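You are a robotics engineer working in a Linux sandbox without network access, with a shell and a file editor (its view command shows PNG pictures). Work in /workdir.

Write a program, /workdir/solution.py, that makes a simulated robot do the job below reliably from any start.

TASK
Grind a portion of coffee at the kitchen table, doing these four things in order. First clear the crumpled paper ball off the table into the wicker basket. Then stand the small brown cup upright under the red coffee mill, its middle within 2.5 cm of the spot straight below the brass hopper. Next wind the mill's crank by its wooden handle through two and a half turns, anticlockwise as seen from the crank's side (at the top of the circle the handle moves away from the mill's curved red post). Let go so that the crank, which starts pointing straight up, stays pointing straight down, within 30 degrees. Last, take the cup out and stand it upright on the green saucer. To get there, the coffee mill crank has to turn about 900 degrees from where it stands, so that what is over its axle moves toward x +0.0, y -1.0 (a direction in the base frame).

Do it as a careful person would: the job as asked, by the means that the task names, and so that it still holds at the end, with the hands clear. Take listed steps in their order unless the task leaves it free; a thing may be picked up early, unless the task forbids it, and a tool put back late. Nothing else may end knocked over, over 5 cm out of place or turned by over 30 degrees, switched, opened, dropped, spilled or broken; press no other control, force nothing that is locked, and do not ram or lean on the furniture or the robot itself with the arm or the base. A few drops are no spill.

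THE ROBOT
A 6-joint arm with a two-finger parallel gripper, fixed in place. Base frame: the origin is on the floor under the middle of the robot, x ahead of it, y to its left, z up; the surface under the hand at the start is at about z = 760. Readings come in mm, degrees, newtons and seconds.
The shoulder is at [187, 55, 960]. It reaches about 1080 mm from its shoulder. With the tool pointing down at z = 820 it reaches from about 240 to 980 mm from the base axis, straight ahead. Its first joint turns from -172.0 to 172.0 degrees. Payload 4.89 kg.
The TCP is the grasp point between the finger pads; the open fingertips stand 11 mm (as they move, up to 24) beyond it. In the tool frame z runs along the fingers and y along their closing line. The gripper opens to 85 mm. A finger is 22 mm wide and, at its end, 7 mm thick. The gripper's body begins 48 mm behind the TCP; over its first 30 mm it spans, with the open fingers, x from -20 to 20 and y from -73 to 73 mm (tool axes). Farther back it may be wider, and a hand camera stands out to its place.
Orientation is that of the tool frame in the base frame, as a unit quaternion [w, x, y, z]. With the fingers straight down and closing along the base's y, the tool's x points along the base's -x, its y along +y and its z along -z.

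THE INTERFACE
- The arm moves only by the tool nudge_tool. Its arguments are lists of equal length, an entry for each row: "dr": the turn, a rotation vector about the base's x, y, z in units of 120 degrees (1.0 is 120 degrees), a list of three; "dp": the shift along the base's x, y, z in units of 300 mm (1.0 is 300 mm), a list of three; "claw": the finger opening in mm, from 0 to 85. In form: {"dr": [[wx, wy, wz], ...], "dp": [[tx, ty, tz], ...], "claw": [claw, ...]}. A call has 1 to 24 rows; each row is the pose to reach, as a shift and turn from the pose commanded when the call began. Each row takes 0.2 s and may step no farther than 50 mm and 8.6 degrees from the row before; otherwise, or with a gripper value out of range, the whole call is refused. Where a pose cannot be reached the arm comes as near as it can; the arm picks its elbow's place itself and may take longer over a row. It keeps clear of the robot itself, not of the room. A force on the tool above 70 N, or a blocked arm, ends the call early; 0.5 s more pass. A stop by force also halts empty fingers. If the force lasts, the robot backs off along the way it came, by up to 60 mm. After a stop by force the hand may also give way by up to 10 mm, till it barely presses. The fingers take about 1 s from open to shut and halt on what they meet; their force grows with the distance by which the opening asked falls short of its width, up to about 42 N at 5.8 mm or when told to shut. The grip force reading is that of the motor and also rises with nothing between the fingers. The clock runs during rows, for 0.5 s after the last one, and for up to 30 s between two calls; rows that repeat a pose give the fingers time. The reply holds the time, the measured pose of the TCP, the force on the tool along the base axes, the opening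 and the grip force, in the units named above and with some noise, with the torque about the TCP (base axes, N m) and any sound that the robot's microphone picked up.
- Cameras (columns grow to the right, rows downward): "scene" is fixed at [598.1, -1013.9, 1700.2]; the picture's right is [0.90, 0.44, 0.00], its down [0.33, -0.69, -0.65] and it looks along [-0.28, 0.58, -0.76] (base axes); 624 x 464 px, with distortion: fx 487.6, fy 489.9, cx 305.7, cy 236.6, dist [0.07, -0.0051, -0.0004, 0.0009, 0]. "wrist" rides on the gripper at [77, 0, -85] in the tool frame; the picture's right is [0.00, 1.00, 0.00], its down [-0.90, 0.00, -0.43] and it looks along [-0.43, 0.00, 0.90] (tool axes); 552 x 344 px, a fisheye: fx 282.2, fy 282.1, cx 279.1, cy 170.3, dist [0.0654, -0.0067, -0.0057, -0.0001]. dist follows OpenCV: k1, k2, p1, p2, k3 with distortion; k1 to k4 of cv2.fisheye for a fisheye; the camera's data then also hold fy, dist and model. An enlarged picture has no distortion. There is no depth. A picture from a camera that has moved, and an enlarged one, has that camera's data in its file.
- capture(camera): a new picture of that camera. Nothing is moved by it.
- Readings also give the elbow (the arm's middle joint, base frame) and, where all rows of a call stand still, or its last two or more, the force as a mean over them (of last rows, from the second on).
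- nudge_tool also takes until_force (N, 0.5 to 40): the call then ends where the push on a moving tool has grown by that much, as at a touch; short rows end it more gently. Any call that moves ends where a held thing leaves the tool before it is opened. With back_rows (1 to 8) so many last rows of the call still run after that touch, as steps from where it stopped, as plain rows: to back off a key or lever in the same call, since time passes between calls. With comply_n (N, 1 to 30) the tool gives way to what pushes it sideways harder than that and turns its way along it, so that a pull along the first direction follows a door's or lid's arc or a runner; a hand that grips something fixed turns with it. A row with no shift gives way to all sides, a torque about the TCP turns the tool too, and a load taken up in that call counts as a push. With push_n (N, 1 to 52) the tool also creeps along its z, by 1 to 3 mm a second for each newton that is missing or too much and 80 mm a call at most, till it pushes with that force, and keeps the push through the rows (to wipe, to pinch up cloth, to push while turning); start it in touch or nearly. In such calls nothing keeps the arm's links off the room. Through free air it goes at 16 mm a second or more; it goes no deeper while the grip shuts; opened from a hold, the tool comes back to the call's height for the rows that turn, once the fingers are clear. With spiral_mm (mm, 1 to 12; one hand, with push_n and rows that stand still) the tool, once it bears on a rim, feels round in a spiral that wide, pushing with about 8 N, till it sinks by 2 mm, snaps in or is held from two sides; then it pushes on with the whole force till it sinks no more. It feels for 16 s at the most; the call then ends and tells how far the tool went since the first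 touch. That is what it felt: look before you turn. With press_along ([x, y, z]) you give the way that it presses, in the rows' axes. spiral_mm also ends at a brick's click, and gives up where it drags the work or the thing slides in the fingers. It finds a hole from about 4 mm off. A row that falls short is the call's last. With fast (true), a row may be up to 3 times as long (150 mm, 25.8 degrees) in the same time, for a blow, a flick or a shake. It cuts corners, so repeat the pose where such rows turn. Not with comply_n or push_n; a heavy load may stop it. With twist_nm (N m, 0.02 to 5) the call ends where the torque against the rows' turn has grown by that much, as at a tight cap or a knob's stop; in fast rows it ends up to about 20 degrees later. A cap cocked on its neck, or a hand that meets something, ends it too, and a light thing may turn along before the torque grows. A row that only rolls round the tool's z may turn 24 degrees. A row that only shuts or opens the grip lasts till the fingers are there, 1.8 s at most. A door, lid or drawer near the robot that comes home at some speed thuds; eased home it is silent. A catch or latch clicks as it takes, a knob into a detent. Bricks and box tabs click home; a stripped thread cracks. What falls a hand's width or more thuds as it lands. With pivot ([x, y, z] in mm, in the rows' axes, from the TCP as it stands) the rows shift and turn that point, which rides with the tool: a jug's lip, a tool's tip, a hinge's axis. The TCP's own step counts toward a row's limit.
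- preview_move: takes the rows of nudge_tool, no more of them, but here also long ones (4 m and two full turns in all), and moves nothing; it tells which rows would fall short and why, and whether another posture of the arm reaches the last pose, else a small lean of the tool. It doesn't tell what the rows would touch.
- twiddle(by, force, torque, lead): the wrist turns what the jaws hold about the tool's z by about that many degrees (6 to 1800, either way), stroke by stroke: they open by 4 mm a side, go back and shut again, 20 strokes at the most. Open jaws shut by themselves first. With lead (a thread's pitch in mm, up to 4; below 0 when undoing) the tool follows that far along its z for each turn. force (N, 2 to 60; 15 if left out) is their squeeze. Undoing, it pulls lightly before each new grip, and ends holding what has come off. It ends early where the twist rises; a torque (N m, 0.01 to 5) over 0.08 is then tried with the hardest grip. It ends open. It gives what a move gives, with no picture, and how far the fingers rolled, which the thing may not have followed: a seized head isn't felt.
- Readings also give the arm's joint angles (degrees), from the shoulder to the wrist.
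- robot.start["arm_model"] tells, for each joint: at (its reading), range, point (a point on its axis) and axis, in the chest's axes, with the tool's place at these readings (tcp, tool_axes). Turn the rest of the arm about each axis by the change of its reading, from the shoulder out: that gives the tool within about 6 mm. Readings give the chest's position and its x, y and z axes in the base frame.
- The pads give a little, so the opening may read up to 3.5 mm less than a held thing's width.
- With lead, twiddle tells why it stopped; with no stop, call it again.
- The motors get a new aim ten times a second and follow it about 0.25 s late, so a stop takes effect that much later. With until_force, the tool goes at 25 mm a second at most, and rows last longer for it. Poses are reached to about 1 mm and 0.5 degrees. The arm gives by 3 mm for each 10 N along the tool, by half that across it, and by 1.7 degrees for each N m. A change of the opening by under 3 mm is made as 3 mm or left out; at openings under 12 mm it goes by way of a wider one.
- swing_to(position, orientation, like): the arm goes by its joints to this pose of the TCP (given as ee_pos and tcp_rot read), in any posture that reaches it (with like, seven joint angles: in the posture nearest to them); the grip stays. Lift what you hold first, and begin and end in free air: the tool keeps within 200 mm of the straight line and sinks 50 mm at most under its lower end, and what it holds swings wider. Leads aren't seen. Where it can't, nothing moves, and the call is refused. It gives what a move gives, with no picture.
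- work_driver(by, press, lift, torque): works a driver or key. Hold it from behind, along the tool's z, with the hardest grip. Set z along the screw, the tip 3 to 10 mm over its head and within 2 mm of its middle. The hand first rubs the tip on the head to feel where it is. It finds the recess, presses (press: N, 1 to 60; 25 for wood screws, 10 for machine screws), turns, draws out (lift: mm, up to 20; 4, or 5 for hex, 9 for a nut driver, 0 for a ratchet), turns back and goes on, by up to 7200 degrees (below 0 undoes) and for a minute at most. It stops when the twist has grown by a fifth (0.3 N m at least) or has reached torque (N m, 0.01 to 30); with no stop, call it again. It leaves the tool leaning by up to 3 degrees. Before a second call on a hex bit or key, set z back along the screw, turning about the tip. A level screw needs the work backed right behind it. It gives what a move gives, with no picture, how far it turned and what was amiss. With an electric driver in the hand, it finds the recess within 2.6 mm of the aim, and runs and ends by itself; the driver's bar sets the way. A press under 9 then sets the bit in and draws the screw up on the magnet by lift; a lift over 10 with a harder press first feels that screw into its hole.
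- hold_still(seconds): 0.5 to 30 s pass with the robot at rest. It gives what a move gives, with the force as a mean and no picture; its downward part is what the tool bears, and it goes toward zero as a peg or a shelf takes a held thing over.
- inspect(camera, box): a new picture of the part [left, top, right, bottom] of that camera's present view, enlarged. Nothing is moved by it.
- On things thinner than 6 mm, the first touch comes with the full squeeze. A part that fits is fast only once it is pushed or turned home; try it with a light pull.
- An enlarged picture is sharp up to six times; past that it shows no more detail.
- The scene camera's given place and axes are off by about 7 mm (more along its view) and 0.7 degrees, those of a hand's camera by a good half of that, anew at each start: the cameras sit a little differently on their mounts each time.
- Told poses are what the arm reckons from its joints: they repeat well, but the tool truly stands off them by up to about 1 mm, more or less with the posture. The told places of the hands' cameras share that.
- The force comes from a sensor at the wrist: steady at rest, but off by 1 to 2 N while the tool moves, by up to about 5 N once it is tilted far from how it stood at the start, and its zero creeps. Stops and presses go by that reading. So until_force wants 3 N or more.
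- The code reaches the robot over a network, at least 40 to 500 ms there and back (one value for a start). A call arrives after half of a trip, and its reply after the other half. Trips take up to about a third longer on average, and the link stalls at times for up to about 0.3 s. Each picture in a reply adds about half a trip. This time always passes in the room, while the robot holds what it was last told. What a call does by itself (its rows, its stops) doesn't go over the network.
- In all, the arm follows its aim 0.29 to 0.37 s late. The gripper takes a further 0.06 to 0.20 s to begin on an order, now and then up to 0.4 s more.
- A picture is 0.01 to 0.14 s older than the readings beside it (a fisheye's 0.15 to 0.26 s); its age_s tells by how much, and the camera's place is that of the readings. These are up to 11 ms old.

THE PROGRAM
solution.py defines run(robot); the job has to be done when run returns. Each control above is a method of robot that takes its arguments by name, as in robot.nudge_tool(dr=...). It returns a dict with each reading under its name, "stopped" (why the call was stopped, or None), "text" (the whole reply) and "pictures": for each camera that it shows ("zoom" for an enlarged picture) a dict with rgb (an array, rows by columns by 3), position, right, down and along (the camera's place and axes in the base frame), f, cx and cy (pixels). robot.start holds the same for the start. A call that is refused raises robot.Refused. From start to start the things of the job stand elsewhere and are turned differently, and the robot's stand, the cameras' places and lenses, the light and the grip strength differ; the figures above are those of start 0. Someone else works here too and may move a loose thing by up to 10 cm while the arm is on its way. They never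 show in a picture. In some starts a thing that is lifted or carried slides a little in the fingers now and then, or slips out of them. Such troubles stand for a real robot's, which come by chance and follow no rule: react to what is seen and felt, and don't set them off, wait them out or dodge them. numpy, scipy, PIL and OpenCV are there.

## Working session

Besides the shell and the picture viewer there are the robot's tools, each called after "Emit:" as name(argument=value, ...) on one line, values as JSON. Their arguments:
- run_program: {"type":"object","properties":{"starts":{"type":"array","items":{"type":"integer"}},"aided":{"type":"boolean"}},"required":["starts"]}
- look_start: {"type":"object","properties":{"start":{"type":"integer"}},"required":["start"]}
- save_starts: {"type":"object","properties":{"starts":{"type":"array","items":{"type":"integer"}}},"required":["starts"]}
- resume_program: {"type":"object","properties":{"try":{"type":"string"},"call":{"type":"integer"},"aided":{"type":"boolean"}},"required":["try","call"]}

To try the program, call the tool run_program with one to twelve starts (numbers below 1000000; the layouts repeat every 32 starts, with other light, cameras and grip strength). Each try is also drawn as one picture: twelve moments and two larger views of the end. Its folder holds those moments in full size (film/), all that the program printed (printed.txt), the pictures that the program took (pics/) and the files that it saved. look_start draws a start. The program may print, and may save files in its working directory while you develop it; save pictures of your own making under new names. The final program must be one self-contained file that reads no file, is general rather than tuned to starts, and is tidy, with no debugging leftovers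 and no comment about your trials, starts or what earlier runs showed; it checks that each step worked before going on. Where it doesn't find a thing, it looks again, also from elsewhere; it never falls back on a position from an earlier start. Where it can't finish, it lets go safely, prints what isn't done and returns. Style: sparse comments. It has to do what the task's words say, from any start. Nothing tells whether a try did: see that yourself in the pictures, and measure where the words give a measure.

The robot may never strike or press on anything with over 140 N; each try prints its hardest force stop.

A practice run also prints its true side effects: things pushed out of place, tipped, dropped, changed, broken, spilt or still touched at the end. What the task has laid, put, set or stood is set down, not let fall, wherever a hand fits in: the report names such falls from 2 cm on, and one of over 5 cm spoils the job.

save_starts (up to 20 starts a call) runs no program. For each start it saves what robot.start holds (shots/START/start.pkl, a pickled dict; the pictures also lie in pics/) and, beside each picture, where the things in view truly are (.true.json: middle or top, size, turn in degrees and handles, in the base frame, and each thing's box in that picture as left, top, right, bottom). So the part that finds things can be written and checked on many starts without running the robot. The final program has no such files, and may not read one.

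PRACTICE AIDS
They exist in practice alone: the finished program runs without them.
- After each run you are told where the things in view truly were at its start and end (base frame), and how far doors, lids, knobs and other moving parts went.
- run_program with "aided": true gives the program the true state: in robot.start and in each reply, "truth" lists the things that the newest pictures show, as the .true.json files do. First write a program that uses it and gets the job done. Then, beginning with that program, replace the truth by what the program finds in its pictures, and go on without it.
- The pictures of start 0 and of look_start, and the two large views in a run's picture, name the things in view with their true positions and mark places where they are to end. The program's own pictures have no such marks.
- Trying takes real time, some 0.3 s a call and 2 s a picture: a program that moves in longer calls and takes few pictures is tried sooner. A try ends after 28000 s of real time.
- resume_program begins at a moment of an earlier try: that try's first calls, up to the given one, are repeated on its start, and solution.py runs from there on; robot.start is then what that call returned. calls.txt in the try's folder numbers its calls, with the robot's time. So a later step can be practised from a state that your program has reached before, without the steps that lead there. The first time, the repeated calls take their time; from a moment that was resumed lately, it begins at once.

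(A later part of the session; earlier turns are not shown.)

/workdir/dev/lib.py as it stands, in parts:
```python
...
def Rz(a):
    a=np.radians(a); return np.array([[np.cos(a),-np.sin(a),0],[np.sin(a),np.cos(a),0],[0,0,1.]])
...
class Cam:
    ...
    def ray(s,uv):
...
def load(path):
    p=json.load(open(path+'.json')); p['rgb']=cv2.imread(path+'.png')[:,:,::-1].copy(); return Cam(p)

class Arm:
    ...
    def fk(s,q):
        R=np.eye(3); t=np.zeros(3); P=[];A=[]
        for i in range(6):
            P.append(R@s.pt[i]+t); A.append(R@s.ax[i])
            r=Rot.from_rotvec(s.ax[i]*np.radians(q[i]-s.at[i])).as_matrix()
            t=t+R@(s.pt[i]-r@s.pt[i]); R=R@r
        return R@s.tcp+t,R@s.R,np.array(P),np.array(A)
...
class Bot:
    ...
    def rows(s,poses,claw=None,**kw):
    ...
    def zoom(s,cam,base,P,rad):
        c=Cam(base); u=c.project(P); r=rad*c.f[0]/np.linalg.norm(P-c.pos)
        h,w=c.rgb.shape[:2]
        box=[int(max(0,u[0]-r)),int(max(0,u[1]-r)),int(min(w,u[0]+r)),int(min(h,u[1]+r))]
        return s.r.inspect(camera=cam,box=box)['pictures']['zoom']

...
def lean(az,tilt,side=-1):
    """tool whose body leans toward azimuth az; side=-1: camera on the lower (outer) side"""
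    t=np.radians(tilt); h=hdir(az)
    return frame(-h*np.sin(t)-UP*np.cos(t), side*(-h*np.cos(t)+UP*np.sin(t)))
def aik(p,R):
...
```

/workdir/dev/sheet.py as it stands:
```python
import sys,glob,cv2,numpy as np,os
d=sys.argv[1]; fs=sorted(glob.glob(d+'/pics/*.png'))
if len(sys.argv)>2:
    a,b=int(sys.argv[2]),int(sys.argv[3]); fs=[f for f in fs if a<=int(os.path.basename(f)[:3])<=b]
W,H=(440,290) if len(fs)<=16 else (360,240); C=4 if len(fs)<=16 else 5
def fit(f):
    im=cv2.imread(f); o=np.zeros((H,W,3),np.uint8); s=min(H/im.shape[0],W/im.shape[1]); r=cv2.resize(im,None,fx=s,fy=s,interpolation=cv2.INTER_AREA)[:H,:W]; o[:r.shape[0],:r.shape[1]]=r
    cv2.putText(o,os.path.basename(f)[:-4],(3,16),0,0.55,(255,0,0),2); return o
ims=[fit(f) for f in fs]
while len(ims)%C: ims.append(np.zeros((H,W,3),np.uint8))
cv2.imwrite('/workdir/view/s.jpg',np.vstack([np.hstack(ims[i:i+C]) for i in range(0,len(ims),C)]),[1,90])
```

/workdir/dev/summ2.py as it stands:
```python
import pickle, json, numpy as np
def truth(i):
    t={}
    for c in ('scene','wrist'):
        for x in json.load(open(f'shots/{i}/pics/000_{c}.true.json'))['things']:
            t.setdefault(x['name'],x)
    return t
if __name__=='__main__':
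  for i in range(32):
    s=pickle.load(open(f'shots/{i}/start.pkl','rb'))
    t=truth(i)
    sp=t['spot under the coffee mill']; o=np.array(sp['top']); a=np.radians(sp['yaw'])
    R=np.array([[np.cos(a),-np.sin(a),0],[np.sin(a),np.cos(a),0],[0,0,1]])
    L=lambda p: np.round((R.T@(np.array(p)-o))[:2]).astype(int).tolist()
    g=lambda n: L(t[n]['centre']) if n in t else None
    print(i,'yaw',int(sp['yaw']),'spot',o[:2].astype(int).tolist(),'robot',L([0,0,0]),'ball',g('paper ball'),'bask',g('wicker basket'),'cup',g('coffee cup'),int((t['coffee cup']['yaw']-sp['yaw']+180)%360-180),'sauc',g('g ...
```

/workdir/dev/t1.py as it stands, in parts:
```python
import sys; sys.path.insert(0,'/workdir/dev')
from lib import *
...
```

```bash
cd /workdir; cat > solution.py <<'E'
import sys; sys.path.insert(0,'/workdir/dev')
from lib import *
def run(robot):
    b=Bot(robot); sc=robot.start['pictures']['scene']; c=Cam(sc); arm=Arm(robot.start)
    T={t['name']:t for t in robot.start['truth']}
    O=np.array(T['spot under the coffee mill']['top']); yaw=T['spot under the coffee mill']['yaw']; M=Rz(yaw)
    W=lambda *p:O+M@np.array(p,float)
    def rep(r,tag=''):
        T={t['name']:t for t in r['truth']}
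        print(tag,np.round(M.T@(b.mp-O),1).tolist(),np.round(M.T@r['force'],1),np.round(M.T@r['ft_torque'],2),r['width'],r['grasp_force'],T.get('coffee mill crank',{}).get('now'),r['t'])
    def go(p,R=None,**k):
        r=b.go(p,R,**k); rep(r); return r
    R0=lean(yaw,0)
    def pose(phi,beta):
        R=Rot.from_rotvec(M[:,0]*np.radians(beta)).as_matrix()@R0; t=np.radians(phi)
        return W(112,-71*np.sin(t),155+71*np.cos(t))-3*R[:,2],R
    p,R=pose(0,-45)
    q1=aik(p+[0,0,130],R); q0=b.q
    b.rows([arm.fk(q0+(q1-q0)*t)[:2] for t in np.linspace(0,1,25)[1:]])
    go(p-R[:,2]*80,R,claw=40); print(b.q,q1)
    assert np.abs(b.mR-R).max()<0.03
    robot.capture(camera='wrist')
    go(p,step=20)
    for k in range(15):
        r=b.go(b.p,claw=0); rep(r,'shut')
        r=b.rows([pose(60*k+t,-45+t) for t in np.arange(1,11)*6]); rep(r,f'at {60*k+60}')
        if r['stopped']: break
        r=b.go(b.p,claw=38); rep(r,'open')
        if k in(0,1,2,3,4,5):robot.capture(camera='wrist')
        if k<14: r=b.rows([pose(60*k+60,15-t) for t in np.arange(1,9)*7.5])
    go(b.p-b.R[:,2]*60); go(W(120,0,330),R0); robot.capture(camera='wrist');b.zoom('scene',sc,O+[0,0,80],130)
E
```

```text
(no output)
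```

Emit:
run_program(starts=[11], aided=true)

```text
start 11: the program crashed; ended at 26 s after 16 calls; force stops 0; side effects: mill crank is still touched; picture: runs/010_start11/film.png
truly, at the start (base frame, mm): paper ball middle [928.0, -5.0, 778.0], turned -59.0 degrees; wicker basket middle [507.0, -130.0, 812.0], turned -91.0 degrees; coffee cup middle [634.0, 90.0, 789.0], turned 81.0 degrees; spot under the coffee mill top [595.0, 220.0, 760.0], turned 90.0 degrees; coffee mill crank middle [595.0, 300.0, 963.0], turned to 0.0 degrees (shut 0.0, open 360.0); glass saucer middle [750.0, 350.0, 771.0], turned 90.0 degrees; nutcracker lever middle [560.0, 480.0, 950.0], turned to 0.0 degrees (shut 0.0, open 76.0)
truly, at the end (base frame, mm): paper ball middle [928.0, -5.0, 778.0], turned -59.0 degrees; wicker basket middle [507.0, -130.0, 812.0], turned -91.0 degrees; coffee cup middle [634.0, 90.0, 789.0], turned 81.0 degrees; spot under the coffee mill top [595.0, 220.0, 760.0], turned 90.0 degrees; coffee mill crank middle [638.0, 300.0, 893.0], turned to 117.0 degrees (shut 0.0, open 360.0); glass saucer middle [750.0, 350.0, 771.0], turned 90.0 degrees; nutcracker lever middle [560.0, 480.0, 950.0], turned to 0.0 degrees (shut 0.0, open 76.0); nutcracker middle [597.0, 480.0, 801.0], turned 90.0 degrees; pestle middle [845.0, 234.0, 776.0], turned 90.0 degrees; sugar bowl middle [900.0, 345.0, 791.0], turned 90.0 degrees; walnut middle [876.0, 448.0, 782.0], turned -36.0 degrees; mortar middle [820.0, 130.0, 804.0], turned 90.0 degrees; walnut middle [856.0, 491.0, 780.0], turned -107.0 degrees; clay dish middle [900.0, 480.0, 778.0], turned 90.0 degrees; walnut middle [924.0, 448.0, 781.0], turned 36.0 degrees; walnut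 middle [900.0, 520.0, 781.0], turned -180.0 degrees
truly, parts that move: coffee mill crank turns from 0 (shut) to 360 (open) degrees: 0 at the start, -0.1 to 117 on the way, 117 at the end; nutcracker lever turns from 0 (shut) to 76 (open) degrees: 0 at the start, 0 to 0 on the way, 0 at the end; pastry press lever turns from 0 (shut) to 76 (open) degrees: 0 at the start, 0 to 0 on the way, 0 at the end
 [112.0, 58.8, 284.5] [3.1 1.8 2.7] [ 0.12  0.33 -0.34] 40.3 0.0 0.0 6.8
[ 30.    5.3 121.2 167.5 110.5 112.1] [ 26.70657199   5.42108804 108.7450839  155.9412195  108.5292636
 109.58247104]
 [111.4, 2.6, 227.6] [2.9 2.1 3.2] [ 0.15  0.34 -0.33] 40.3 0.3 0.0 8.4
shut [112.3, 1.8, 227.9] [2.8 1.7 4.2] [ 0.36  0.27 -0.16] 21.6 37.9 -0.1 9.8
at 60 [112.3, -60.4, 195.5] [-0.3  4.2  4.1] [ 0.43 -0.04 -0.01] 21.6 37.9 57.7 12.5
open [112.4, -60.4, 195.4] [-0.8 -0.4 -1.4] [ 0.11 -0.11 -0.03] 37.7 0.0 57.7 14.2
shut [111.7, -59.4, 193.4] [2.5 1.2 6.2] [ 0.28  0.14 -0.14] 21.6 37.5 57.7 17.8
at 120 [111.7, -63.5, 124.3] [-1.  -6.4  2.2] [0.27 0.11 0.  ] 21.6 37.6 116.7 20.5
open [111.7, -63.4, 124.2] [-0.6 -1.  -1.4] [ 0.17 -0.08 -0.01] 37.7 0.0 116.8 22.6
STOP stopped in row 8: the arm was blocked; the commanded pose is now the measured one
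shut [111.5, -62.1, 125.0] [ 1.7 -1.4  3.3] [ 0.22  0.13 -0.15] 21.6 38.1 116.9 26.2
Traceback (most recent call last):
  File "solution.py", line 26, in run
    r=b.rows([pose(60*k+t,-45+t) for t in np.arange(1,11)*6]); rep(r,f'at {60*k+60}')
  File "/workdir/dev/lib.py", line 86, in rows
    r=s.r.nudge_tool(dr=dr,dp=dp,claw=[float(s.claw)]*len(ch),**kw); s.take(r)
Refused: row 1 steps farther than a row can; nothing moved
```

```bash
cd /workdir; cat runs/010_start11/printed.txt; python3 dev/sheet.py runs/010_start11 1 99
```

```text
 [112.0, 58.8, 284.5] [3.1 1.8 2.7] [ 0.12  0.33 -0.34] 40.3 0.0 0.0 6.8
[ 30.    5.3 121.2 167.5 110.5 112.1] [ 26.70657199   5.42108804 108.7450839  155.9412195  108.5292636
 109.58247104]
 [111.4, 2.6, 227.6] [2.9 2.1 3.2] [ 0.15  0.34 -0.33] 40.3 0.3 0.0 8.4
shut [112.3, 1.8, 227.9] [2.8 1.7 4.2] [ 0.36  0.27 -0.16] 21.6 37.9 -0.1 9.8
at 60 [112.3, -60.4, 195.5] [-0.3  4.2  4.1] [ 0.43 -0.04 -0.01] 21.6 37.9 57.7 12.5
open [112.4, -60.4, 195.4] [-0.8 -0.4 -1.4] [ 0.11 -0.11 -0.03] 37.7 0.0 57.7 14.2
shut [111.7, -59.4, 193.4] [2.5 1.2 6.2] [ 0.28  0.14 -0.14] 21.6 37.5 57.7 17.8
at 120 [111.7, -63.5, 124.3] [-1.  -6.4  2.2] [0.27 0.11 0.  ] 21.6 37.6 116.7 20.5
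open [111.7, -63.4, 124.2] [-0.6 -1.  -1.4] [ 0.17 -0.08 -0.01] 37.7 0.0 116.8 22.6
STOP stopped in row 8: the arm was blocked; the commanded pose is now the measured one
shut [111.5, -62.1, 125.0] [ 1.7 -1.4  3.3] [ 0.22  0.13 -0.15] 21.6 38.1 116.9 26.2
Traceback (most recent call last):
  File "solution.py", line 26, in run
    r=b.rows([pose(60*k+t,-45+t) for t in np.arange(1,11)*6]); rep(r,f'at {60*k+60}')
  File "/workdir/dev/lib.py", line 86, in rows
    r=s.r.nudge_tool(dr=dr,dp=dp,claw=[float(s.claw)]*len(ch),**kw); s.take(r)
Refused: row 1 steps farther than a row can; nothing moved
```

```bash
cd /workdir; ls runs/010_start11/film; python3 - <<'E'
import sys; sys.path.insert(0,'/workdir/dev')
from lib import *
import glob
s=pickle.load(open('shots/11/start.pkl','rb')); arm=Arm(s)
O=np.array([595,220,760.]); M=Rz(90); R0=lean(90,0)
def pose(phi,beta):
    R=Rot.from_rotvec(M[:,0]*np.radians(beta)).as_matrix()@R0; t=np.radians(phi)
    return O+M@np.array([112,-71*np.sin(t),155+71*np.cos(t)])-3*R[:,2],R
for b in (15,-15,-30,-37.5,-45):
    q=aik(*pose(120,b)); print(b,np.round(q,1)); print(np.round((arm.fk(q)[2]-O)@M).tolist())
im=cv2.imread(sorted(glob.glob('runs/010_start11/film/*'))[-1]); print(im.shape)
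cv2.imwrite('view/a.png',cv2.resize(im,None,fx=2,fy=2,interpolation=cv2.INTER_CUBIC))
E
```

```text
00_0s.png
01_0s.png
02_6s.png
03_6s.png
04_12s.png
05_12s.png
06_18s.png
07_18s.png
08_25s.png
09_25s.png
10_26s.png
11_26s.png
15 [ 16.3  39.   73.5  98.   85.8 105.7]
[[-220.0, 535.0, 200.0], [-88.0, 574.0, 200.0], [-138.0, 280.0, 530.0], [-37.0, -68.0, 381.0], [85.0, -32.0, 381.0], [112.0, -99.0, 260.0]]
-15 [ 19.6  29.1  98.6 141.9  95.  109. ]
[[-220.0, 535.0, 200.0], [-90.0, 581.0, 200.0], [-144.0, 343.0, 571.0], [-40.0, 51.0, 332.0], [79.0, 93.0, 332.0], [112.0, -24.0, 260.0]]
-30 [ 21.6  29.2 107.8 165.2 100.6 108.9]
[[-220.0, 535.0, 200.0], [-92.0, 586.0, 200.0], [-137.0, 345.0, 571.0], [-39.0, 96.0, 284.0], [80.0, 143.0, 284.0], [112.0, 11.0, 245.0]]
-37.5 [ 22.7  30.8 111.2 177.3 103.6 108.3]
[[-220.0, 535.0, 200.0], [-93.0, 588.0, 200.0], [-130.0, 337.0, 565.0], [-37.0, 114.0, 256.0], [81.0, 163.0, 256.0], [112.0, 27.0, 234.0]]
-45 [ 23.7  33.5 113.6 189.6 106.5 107.2]
[[-220.0, 535.0, 200.0], [-94.0, 590.0, 200.0], [-119.0, 323.0, 554.0], [-34.0, 128.0, 225.0], [82.0, 179.0, 225.0], [112.0, 41.0, 222.0]]
(400, 640, 3)
```

View /workdir/view/a.png

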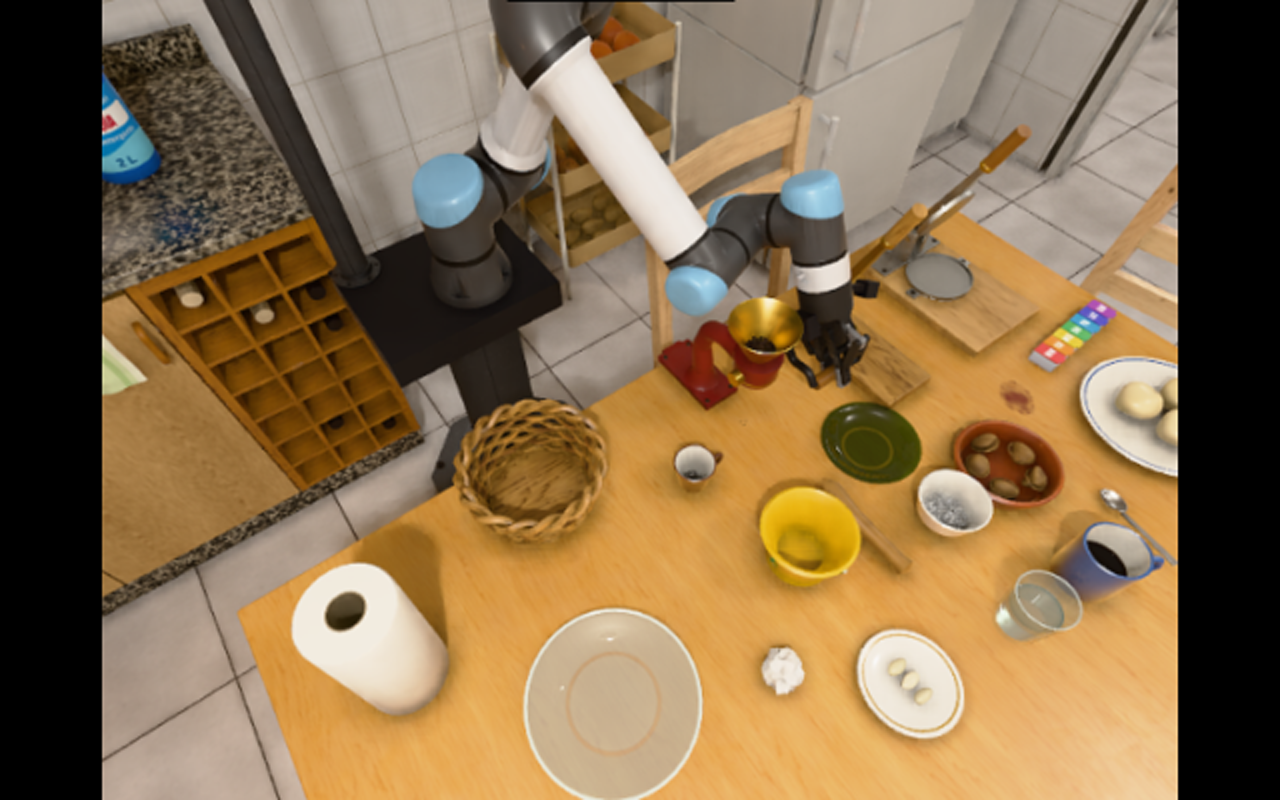

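```bash
cd /workdir; cat > dev/tri.py <<'E'
import sys; sys.path.insert(0,'/workdir/dev')
from lib import *
from summ2 import truth
def mill(i):
    sp=truth(i)['spot under the coffee mill']; return np.array(sp['top']),Rz(sp['yaw'])
def tri(obs):
    A=np.zeros((3,3)); b=np.zeros(3); L=[]
    for i,cam,uv in obs:
        c=load(f'/workdir/shots/{i}/pics/000_{cam}'); O,M=mill(i); d=M.T@c.ray(np.array(uv,float)); p=M.T@(c.pos-O)
        P=np.eye(3)-np.outer(d,d); A+=P; b+=P@p; L.append((P,p))
    x=np.linalg.solve(A,b); return np.round(x),[round(np.linalg.norm(P@(x-p))) for P,p in L]
if __name__=='__main__':
    print('chair L',tri([(0,'scene',(494,155)),(1,'scene',(998-624,114)),(3,'scene',(315,582-464)),(4,'scene',(1113-624,648-464)),(6,'scene',(379,1071-928)),(12,'scene',(1187-624,692-464))]))
    print('chair R',tri([(1,'scene',(1138-624,97)),(3,'scene',(412,553-464)),(6,'scene',(522,1068-928)),(2,'scene',(1834-1248,96))]))
    print('lever',tri([(0,'scene',(551,283)),(1,'scene',(1158-624,183)),(3,'scene',(472,597-464)),(4,'scene',(1135-624,780-464)),(6,'scene',(527,1097-928)),(12,'scene',(1138-624,782-464))]))
    print('roll',tri([(0,'scene',(105,156)),(3,'scene',(48,800-464)),(4,'scene',(752-624,624-464)),(12,'scene',(835-624,586-464))]))
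E
python3 dev/tri.py
```

```text
chair L (array([116., 447., 163.]), [18, 11, 4, 11, 16, 16])
chair R (array([538., 515., 134.]), [5, 15, 17, 23])
lever (array([266.,   3., 302.]), [12, 6, 3, 5, 9, 9])
roll (array([-650.,  -20.,  218.]), [18, 12, 16, 20])
```

```bash
cd /workdir; cat runs/010_start11/calls.txt; cat > solution.py <<'E'
import sys; sys.path.insert(0,'/workdir/dev')
from lib import *
def run(robot):
    b=Bot(robot); b.claw=38
    O=np.array([595,220,760.]); yaw=90; M=Rz(yaw)
    W=lambda *p:O+M@np.array(p,float)
    R0=lean(yaw,0)
    def pose(phi,beta):
        R=Rot.from_rotvec(M[:,0]*np.radians(beta)).as_matrix()@R0; t=np.radians(phi)
        return W(112,-71*np.sin(t),155+71*np.cos(t))-3*R[:,2],R
    for be in (0,-15,-25,-30,-34,-37,-40,-42,-44,-46):
        p,R=pose(120,be); r=b.go(p,R,ang=3)
        print(be,np.round(M.T@(b.mp-p),1),np.round(np.degrees(Rot.from_matrix(b.mR@R.T).as_rotvec())@M,1),np.round(M.T@r['force'],1),np.round(M.T@r['ft_torque'],2),np.round(b.q-aik(p,R),1))
        if r['stopped']: break
    sc=robot.capture(camera='scene')['pictures']['scene']; b.zoom('scene',sc,W(0,50,180),170); robot.capture(camera='wrist')
E
```

```text
1 5.5 s nudge_tool
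2 6.8 s nudge_tool
3 6.8 s capture
4 8.4 s nudge_tool
5 9.8 s nudge_tool
6 12.5 s nudge_tool
7 14.2 s nudge_tool
8 14.2 s capture
9 16.6 s nudge_tool
10 17.8 s nudge_tool
11 20.5 s nudge_tool
12 22.6 s nudge_tool
13 22.7 s capture
14 24.8 s nudge_tool
15 26.2 s nudge_tool
```

Emit:
resume_program(try="runs/010_start11", call=13, aided=true)

```text
start 11: the program ran to its end; ended at 30 s after 7 calls; force stops 0; side effects: none; picture: runs/011_start11/film.png
truly, at the start (base frame, mm): paper ball middle [928.0, -5.0, 778.0], turned -59.0 degrees; wicker basket middle [507.0, -130.0, 812.0], turned -91.0 degrees; coffee cup middle [634.0, 90.0, 789.0], turned 81.0 degrees; spot under the coffee mill top [595.0, 220.0, 760.0], turned 90.0 degrees; coffee mill crank middle [595.0, 300.0, 963.0], turned to 0.0 degrees (shut 0.0, open 360.0); glass saucer middle [750.0, 350.0, 771.0], turned 90.0 degrees; nutcracker lever middle [560.0, 480.0, 950.0], turned to 0.0 degrees (shut 0.0, open 76.0)
truly, at the end (base frame, mm): paper ball middle [928.0, -5.0, 778.0], turned -59.0 degrees; wicker basket middle [507.0, -130.0, 812.0], turned -91.0 degrees; coffee cup middle [634.0, 90.0, 789.0], turned 81.0 degrees; spot under the coffee mill top [595.0, 220.0, 760.0], turned 90.0 degrees; coffee mill crank middle [638.0, 300.0, 893.0], turned to 116.8 degrees (shut 0.0, open 360.0); glass saucer middle [750.0, 350.0, 771.0], turned 90.0 degrees; nutcracker lever middle [560.0, 480.0, 950.0], turned to 0.0 degrees (shut 0.0, open 76.0); nutcracker middle [597.0, 480.0, 801.0], turned 90.0 degrees; pestle middle [845.0, 234.0, 776.0], turned 90.0 degrees; sugar bowl middle [900.0, 345.0, 791.0], turned 90.0 degrees; mortar middle [820.0, 130.0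, 804.0], turned 90.0 degrees; walnut middle [876.0, 448.0, 782.0], turned -36.0 degrees; walnut middle [856.0, 491.0, 780.0], turned -107.0 degrees; clay dish middle [900.0, 480.0, 778.0], turned 90.0 degrees; walnut middle [924.0, 448.0, 781.0], turned 36.0 degrees; walnut middle [900.0, 520.0, 781.0], turned -180.0 degrees
truly, parts that move: coffee mill crank turns from 0 (shut) to 360 (open) degrees: 0 at the start, -0.1 to 116.8 on the way, 116.8 at the end; nutcracker lever turns from 0 (shut) to 76 (open) degrees: 0 at the start, 0 to 0 on the way, 0 at the end; pastry press lever turns from 0 (shut) to 76 (open) degrees: 0 at the start, 0 to 0 on the way, 0 at the end
0 [-0.   1.4 -1.9] [-0.4 -0.4  0. ] [ 0.4  0.  -1. ] [ 0.01  0.05 -0.01] [-0.1 -0.2  0.8  1.2 -0.3 -0.1]
-15 [ 0.1  1.1 -1.4] [-0.5 -0.2  0. ] [1.2 0.8 0.7] [-0.06  0.16 -0.07] [ 0.  -0.1  0.7  1.2 -0.1  0. ]
-25 [ 0.2  1.  -1. ] [-0.6 -0.4  0.1] [1.3 1.6 1.9] [-0.07  0.19 -0.11] [-0.  -0.   0.6  1.2 -0.3 -0.1]
STOP stopped in row 2: the arm was blocked (forearm on something outside); the commanded pose is now the measured one
-30 [-4.9  9.   8.9] [ 1.  -0.5  0.1] [1.8 1.1 1.7] [ 0.01  0.24 -0.16] [-0.4 -2.2  1.1 -1.7 -1.  -0. ]
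```

```bash
cd /workdir; ls runs/011_start11/pics; python3 - <<'E'
import cv2,glob,numpy as np
f=sorted(glob.glob('runs/011_start11/pics/*.png'))
ims=[cv2.imread(x) for x in f[-3:]]
H=max(i.shape[0] for i in ims)
cv2.imwrite('view/a.png',np.hstack([cv2.copyMakeBorder(i,0,H-i.shape[0],0,0,0) for i in ims]))
E
```

```text
017_wrist.json
017_wrist.png
024_scene.json
024_scene.png
025_zoom.json
025_zoom.png
026_wrist.json
026_wrist.png
```

View /workdir/view/a.png

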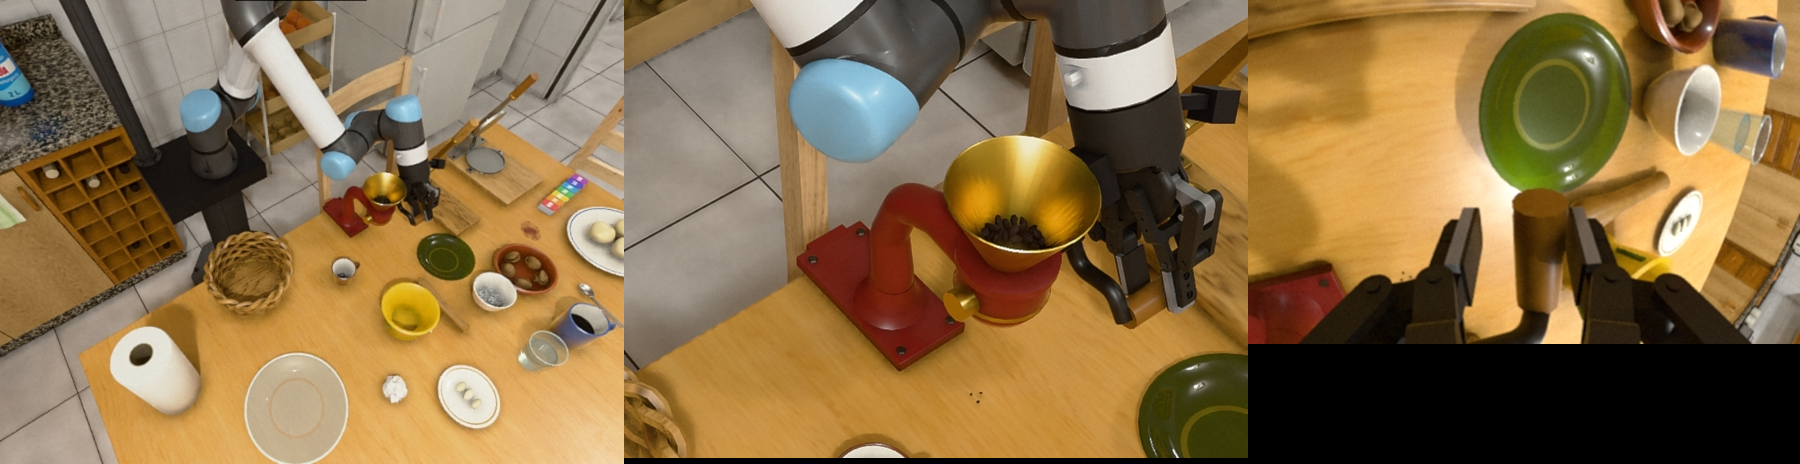

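```bash
cd /workdir; mkdir -p src; cat > src/a_base.py <<'E'
"""Grind a portion of coffee: paper ball to basket, cup under mill, wind the crank, cup to saucer.

Lengths are in mm and angles in degrees. The mill's frame has its origin on the table below the
hopper, x along the crank's axle and y toward the post.
"""
import itertools

import cv2
import numpy as np
from scipy import ndimage
from scipy.optimize import least_squares
from scipy.spatial.transform import Rotation

TABLE = 760.0
UP = np.array([0.0, 0.0, 1.0])


class Trouble(Exception):
    """A step cannot go on as planned."""


# ---------------------------------------------------------------- geometry

def unit(v):
    v = np.asarray(v, float)
    return v / np.linalg.norm(v, axis=-1, keepdims=True)


def heading(angle):
    a = np.radians(angle)
    return np.stack([np.cos(a), np.sin(a), np.zeros_like(a)], -1)


def bearing(v):
    return np.degrees(np.arctan2(v[..., 1], v[..., 0]))


def wrap(angle):
    return (angle + 180) % 360 - 180


def gap(a, b):
    return np.linalg.norm((np.asarray(a) - b)[..., :2], axis=-1)


def on_table(p, height=0.0):
    return np.array([p[0], p[1], TABLE + height])


def turn(axis, angle):
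    return Rotation.from_rotvec(np.multiply.outer(angle, axis), degrees=True).as_matrix()


def axes(z, x):
    z = unit(z)
    x = unit(x - z * np.sum(x * z, -1, keepdims=True))
    return np.stack([x, np.cross(z, x), z], -1)


def leaning(azimuth, tilt):
    """Tool axes with the hand leaning toward the azimuth, its camera on that side."""
    out, t = heading(azimuth), np.radians(tilt)
    return axes(-out * np.sin(t) - UP * np.cos(t), out)


def line(a, b, step=20.0, swing=5.0):
    """Poses (positions, axes) from pose a to pose b, both ends included."""
    w = Rotation.from_matrix(b[1] @ a[1].T).as_rotvec(degrees=True)
    n = int(max(np.linalg.norm(b[0] - a[0]) / step, np.linalg.norm(w) / swing)) + 1
    t = np.linspace(0, 1, n + 1)
    return a[0] + t[:, None] * (b[0] - a[0]), turn(w, t) @ a[1]


def joined(*paths):
    return np.concatenate([p[0] for p in paths]), np.concatenate([p[1] for p in paths])


# ---------------------------------------------------------------- arm and hand

class Arm:
    """Closed-form kinematics in the elbow-up posture, and a cover of spheres."""
    UPPER, FORE, SIDE, WRIST, HAND = 425.0, 392.0, 134.0, 100.0, 242.0

    def __init__(self, start):
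        model = start['arm_model']
        self.base = np.add(start['chest position'], model['point'][0])
        self.limits = np.delete(model['range'], 2, 0) + [4, -4]
        self.limits[1, 0], self.limits[2] = -35, (12, 150)

    def joints(self, pos, rot):
        """Joint angles for poses; NaN where a pose is out of reach."""
        x, z = rot[..., 0], rot[..., 2]
        w = pos - self.HAND * z - self.base
        with np.errstate(invalid='ignore'):
            pan = bearing(w) - np.degrees(np.arcsin(self.SIDE / gap(w, 0)))
            ahead, left = heading(pan), heading(pan + 90)
            link = unit(np.cross(z, left))
            w = w - self.WRIST * link
            u, v = np.sum(w * ahead, -1), w[..., 2]
            elbow = np.arccos((u * u + v * v - self.UPPER ** 2 - self.FORE ** 2) / (2 * self.UPPER * self.FORE))
        lift = np.arctan2(u, v) - np.arctan2(self.FORE * np.sin(elbow), self.UPPER + self.FORE * np.cos(elbow))
        pitch = lift + elbow + np.arctan2(link[..., 2], np.sum(link * ahead, -1))
        yaw = np.arccos(np.sum(z * left, -1))
        roll = np.arctan2(np.sum(np.cross(x, link) * z, -1), -np.sum(link * x, -1))
        q = np.stack([pan, *np.degrees([lift, elbow, pitch, yaw, roll])], -1)
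        q[~np.all((q >= self.limits[:, 0]) & (q <= self.limits[:, 1]), -1)] = np.nan
        return q

    def chain(self, q):
        """Elbow, forearm end, both wrist centres, TCP and tool axes for joint angles."""
        ahead, left = heading(q[..., 0]), heading(q[..., 0] + 90)
        lift, elbow, pitch, yaw, roll = np.moveaxis(np.radians(q[..., 1:, None]), -2, 0)
        knee = self.base + self.UPPER * (np.sin(lift) * ahead + np.cos(lift) * UP)
        end = knee + self.FORE * (np.sin(lift + elbow) * ahead + np.cos(lift + elbow) * UP)
        link = np.cos(pitch - lift - elbow) * ahead + np.sin(pitch - lift - elbow) * UP
        first = end + self.SIDE * left
        second = first + self.WRIST * link
        z = np.cos(yaw) * left + np.sin(yaw) * np.cross(left, link)
        x = -np.cos(roll) * link - np.sin(roll) * np.cross(z, link)
        return knee, end, first, second, second + self.HAND * z, axes(z, x)

    def links(self, q):
        """Centres and radii of generous spheres round the forearm and wrist."""
        knee, end, first, second = self.chain(q)[:4]
        spans = [(knee, end, (0.4, 0.6, 0.75, 0.88, 1.0), 70), (end, first, (-0.15, 0.4, 0.7), 52),
                 (first, second, (-0.15, 0.2, 0.6, 1.0), 52)]
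        centres = [a + t * (b - a) for a, b, ts, _ in spans for t in ts]
        return np.stack(centres, -2), np.array([r for _, _, ts, r in spans for _ in ts])


def fingertip(opening):
    return np.interp(opening, [0, 30, 60, 85], [24, 23, 19, 11])


def hand_spheres(opening):
    """Rows of x, y, z and radius in the tool frame that cover the hand and its camera."""
    half, tip = opening / 2, fingertip(opening)
    side = [(x, half + y, tip - z, 0) for x in (-11, 0, 11) for y in (0, 8) for z in (0, 19)]
    side += [(0, half + 4, tip - 36, 12), (0, half + 18, tip - 50, 15), (0, 45 + half / 4, -62, 15),
             (0, 54, -84, 15), (0, 20, -68, 20), (0, 24, -88, 20)]
    side += [(x, y, z, 0) for x, z in ((-54, -81), (-54, -100), (-54, -120), (-32, -81)) for y in (6, 17)]
    side += [(x, 13, z, 0) for x, z in ((88, -83), (98, -107), (76, -117), (65, -93))]
    side += [(30, 18, -103, 3), (-30, 18, -103, 3)]
    side = np.array(side, float)
    middle = [(55, 0, -115, 9)] + [(0, 0, z, 41) for z in range(-135, -280, -24)]
    return np.vstack([side, side * [1, -1, 1, 1], middle])


class Hand:
    """The robot's controls in terms of absolute poses."""

    def __init__(self, robot):
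        self.robot = robot
        self.read(robot.start)
        self.pose = self.measured
        self.claw = 85.0

    def read(self, reply):
        w, x, y, z = reply['tcp_rot']
        self.measured = np.array(reply['ee_pos'], float), Rotation.from_quat([x, y, z, w]).as_matrix()
        self.joints = np.delete(reply['joint angles'], 2)
        self.width = reply['width']
        self.force = np.array(reply['force'], float)

    def follow(self, path, **options):
        """Run through the poses after the path's first; returns why it stopped early, or None."""
        for i in range(1, len(path[0]), 24):
            pos, rot = path[0][i:i + 24], path[1][i:i + 24]
            spin = Rotation.from_matrix(rot @ self.pose[1].T).as_rotvec(degrees=True)
            try:
                reply = self.robot.nudge_tool(dp=((pos - self.pose[0]) / 300).tolist(), dr=(spin / 120).tolist(),
                                              claw=[float(self.claw)] * len(pos), **options)
            except self.robot.Refused as refusal:
                return str(refusal)
            self.read(reply)
            self.pose = pos[-1], rot[-1]
            askew = np.degrees(Rotation.from_matrix(rot[-1] @ self.measured[1].T).magnitude())
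            if reply['stopped'] or askew > 5 or np.linalg.norm(pos[-1] - self.measured[0]) > 12:
                self.pose = self.measured
                return reply['stopped'] or 'the arm fell short'
        return None

    def move(self, path, **options):
        stopped = self.follow(path, **options)
        if stopped:
            raise Trouble(stopped)

    def shift(self, by, step=15.0, **options):
        return self.follow(line(self.pose, (self.pose[0] + by, self.pose[1]), step), **options)

    def grip(self, opening):
        self.claw = float(np.clip(opening, 0, 85))
        self.follow(line(self.pose, self.pose))
        return self.width
E
cat > src/b_view.py <<'E'


# ---------------------------------------------------------------- cameras

class View:
    """One picture with its camera."""

    def __init__(self, data, tool=None):
        self.rgb, self.tool = np.asarray(data['rgb']), tool
        self.told = np.array(data['position'], float), np.array([data[k] for k in ('right', 'down', 'along')]).T
        self.position, self.axes = self.told
        self.focal = np.array([data['f'], data.get('fy', data['f'])])
        self.centre = np.array([data['cx'], data['cy']])
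        self.fisheye = data.get('model') == 'fisheye'
        self.dist = np.array(data.get('dist', np.zeros(5)), float)

    def remount(self, error):
        """Correct the told camera pose by a shift and a small turn in the camera's own axes."""
        position, rot = self.told
        self.position, self.axes = position + rot @ error[:3], rot @ turn(error[3:], 1.0)

    def project(self, points):
        x, y, z = np.moveaxis((points - self.position) @ self.axes, -1, 0)
        if self.fisheye:
            r = np.hypot(x, y) + 1e-9
            t = np.arctan2(r, z)
            scale = t * np.polyval([*self.dist[3::-1], 1], np.minimum(t, 1.4) ** 2) / r
            u, v = x * scale, y * scale
        else:
            k1, k2, p1, p2, k3 = self.dist
            x, y = x / np.maximum(z, 1), y / np.maximum(z, 1)
            r2 = np.minimum(x * x + y * y, 2)
            scale = np.polyval([k3, k2, k1, 1], r2)
            u = x * scale + 2 * p1 * x * y + p2 * (r2 + 2 * x * x)
            v = y * scale + 2 * p2 * x * y + p1 * (r2 + 2 * y * y)
        return np.stack([u, v], -1) * self.focal + self.centre
E
cat > dev/collect.py <<'E'
import pickle
def run(robot):
    hand=Hand(robot); arm=Arm(robot.start)
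    T={t['name']:t for t in robot.start['truth']}
    O=np.array(T['spot under the coffee mill']['top']); yaw=T['spot under the coffee mill']['yaw']; M=turn(UP,yaw)
    w=View(robot.start['pictures']['wrist']); tp,tr=hand.measured
    cp,cr=tr.T@(w.position-tp),tr.T@w.axes
    centre=O+M@[-120,-80,0]
    home=bearing(arm.base-centre)
    out=[]
    order=np.arange(-120,121,40)
    if hand.joints[5]<0: order=order[::-1]
    for k in order:
        o=heading(home+k)
        for rad,h in ((220,540),(180,520),(140,500),(100,480)):
            C=centre+o*rad+UP*h; aim=centre-o*130
            z=unit(aim-C); Rc=axes(z,np.cross(-o,z)); R=Rc@cr.T; P=C-R@cp
            q=arm.joints(P,R)
            if not np.isnan(q).any(): break
        else:
            print('unreachable',k); continue
        n=int(np.abs(q-hand.joints).max()/4.5)+2
        while True:
            pos,rot=arm.chain(np.linspace(hand.joints,q,n+1))[4:]
            if np.linalg.norm(np.diff(pos,axis=0),axis=1).max()<45 and np.degrees(Rotation.from_matrix(rot[1:]@rot[:-1].transpose(0,2,1)).magnitude()).max()<7.5: break
            n+=2
        print(k,rad,np.round(q),'minz',pos[:,2].min()-760,hand.follow((pos,rot)),np.round(hand.measured[0]-P,1))
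        r=robot.capture(camera='wrist'); d=r['pictures']['wrist']
        for t in r['truth']: T[t['name']]=t
        out.append((d,hand.measured))
    sc=robot.capture(camera='scene')['pictures']['scene']
    pickle.dump(dict(views=out,truth=T,scene0=robot.start['pictures']['scene'],wrist0=robot.start['pictures']['wrist'],scene=sc,start={k:v for k,v in robot.start.items() if k!='pictures'}),open('survey.pkl','wb'))
E
cat src/a_base.py src/b_view.py dev/collect.py > solution.py
```

```text
(no output)
```

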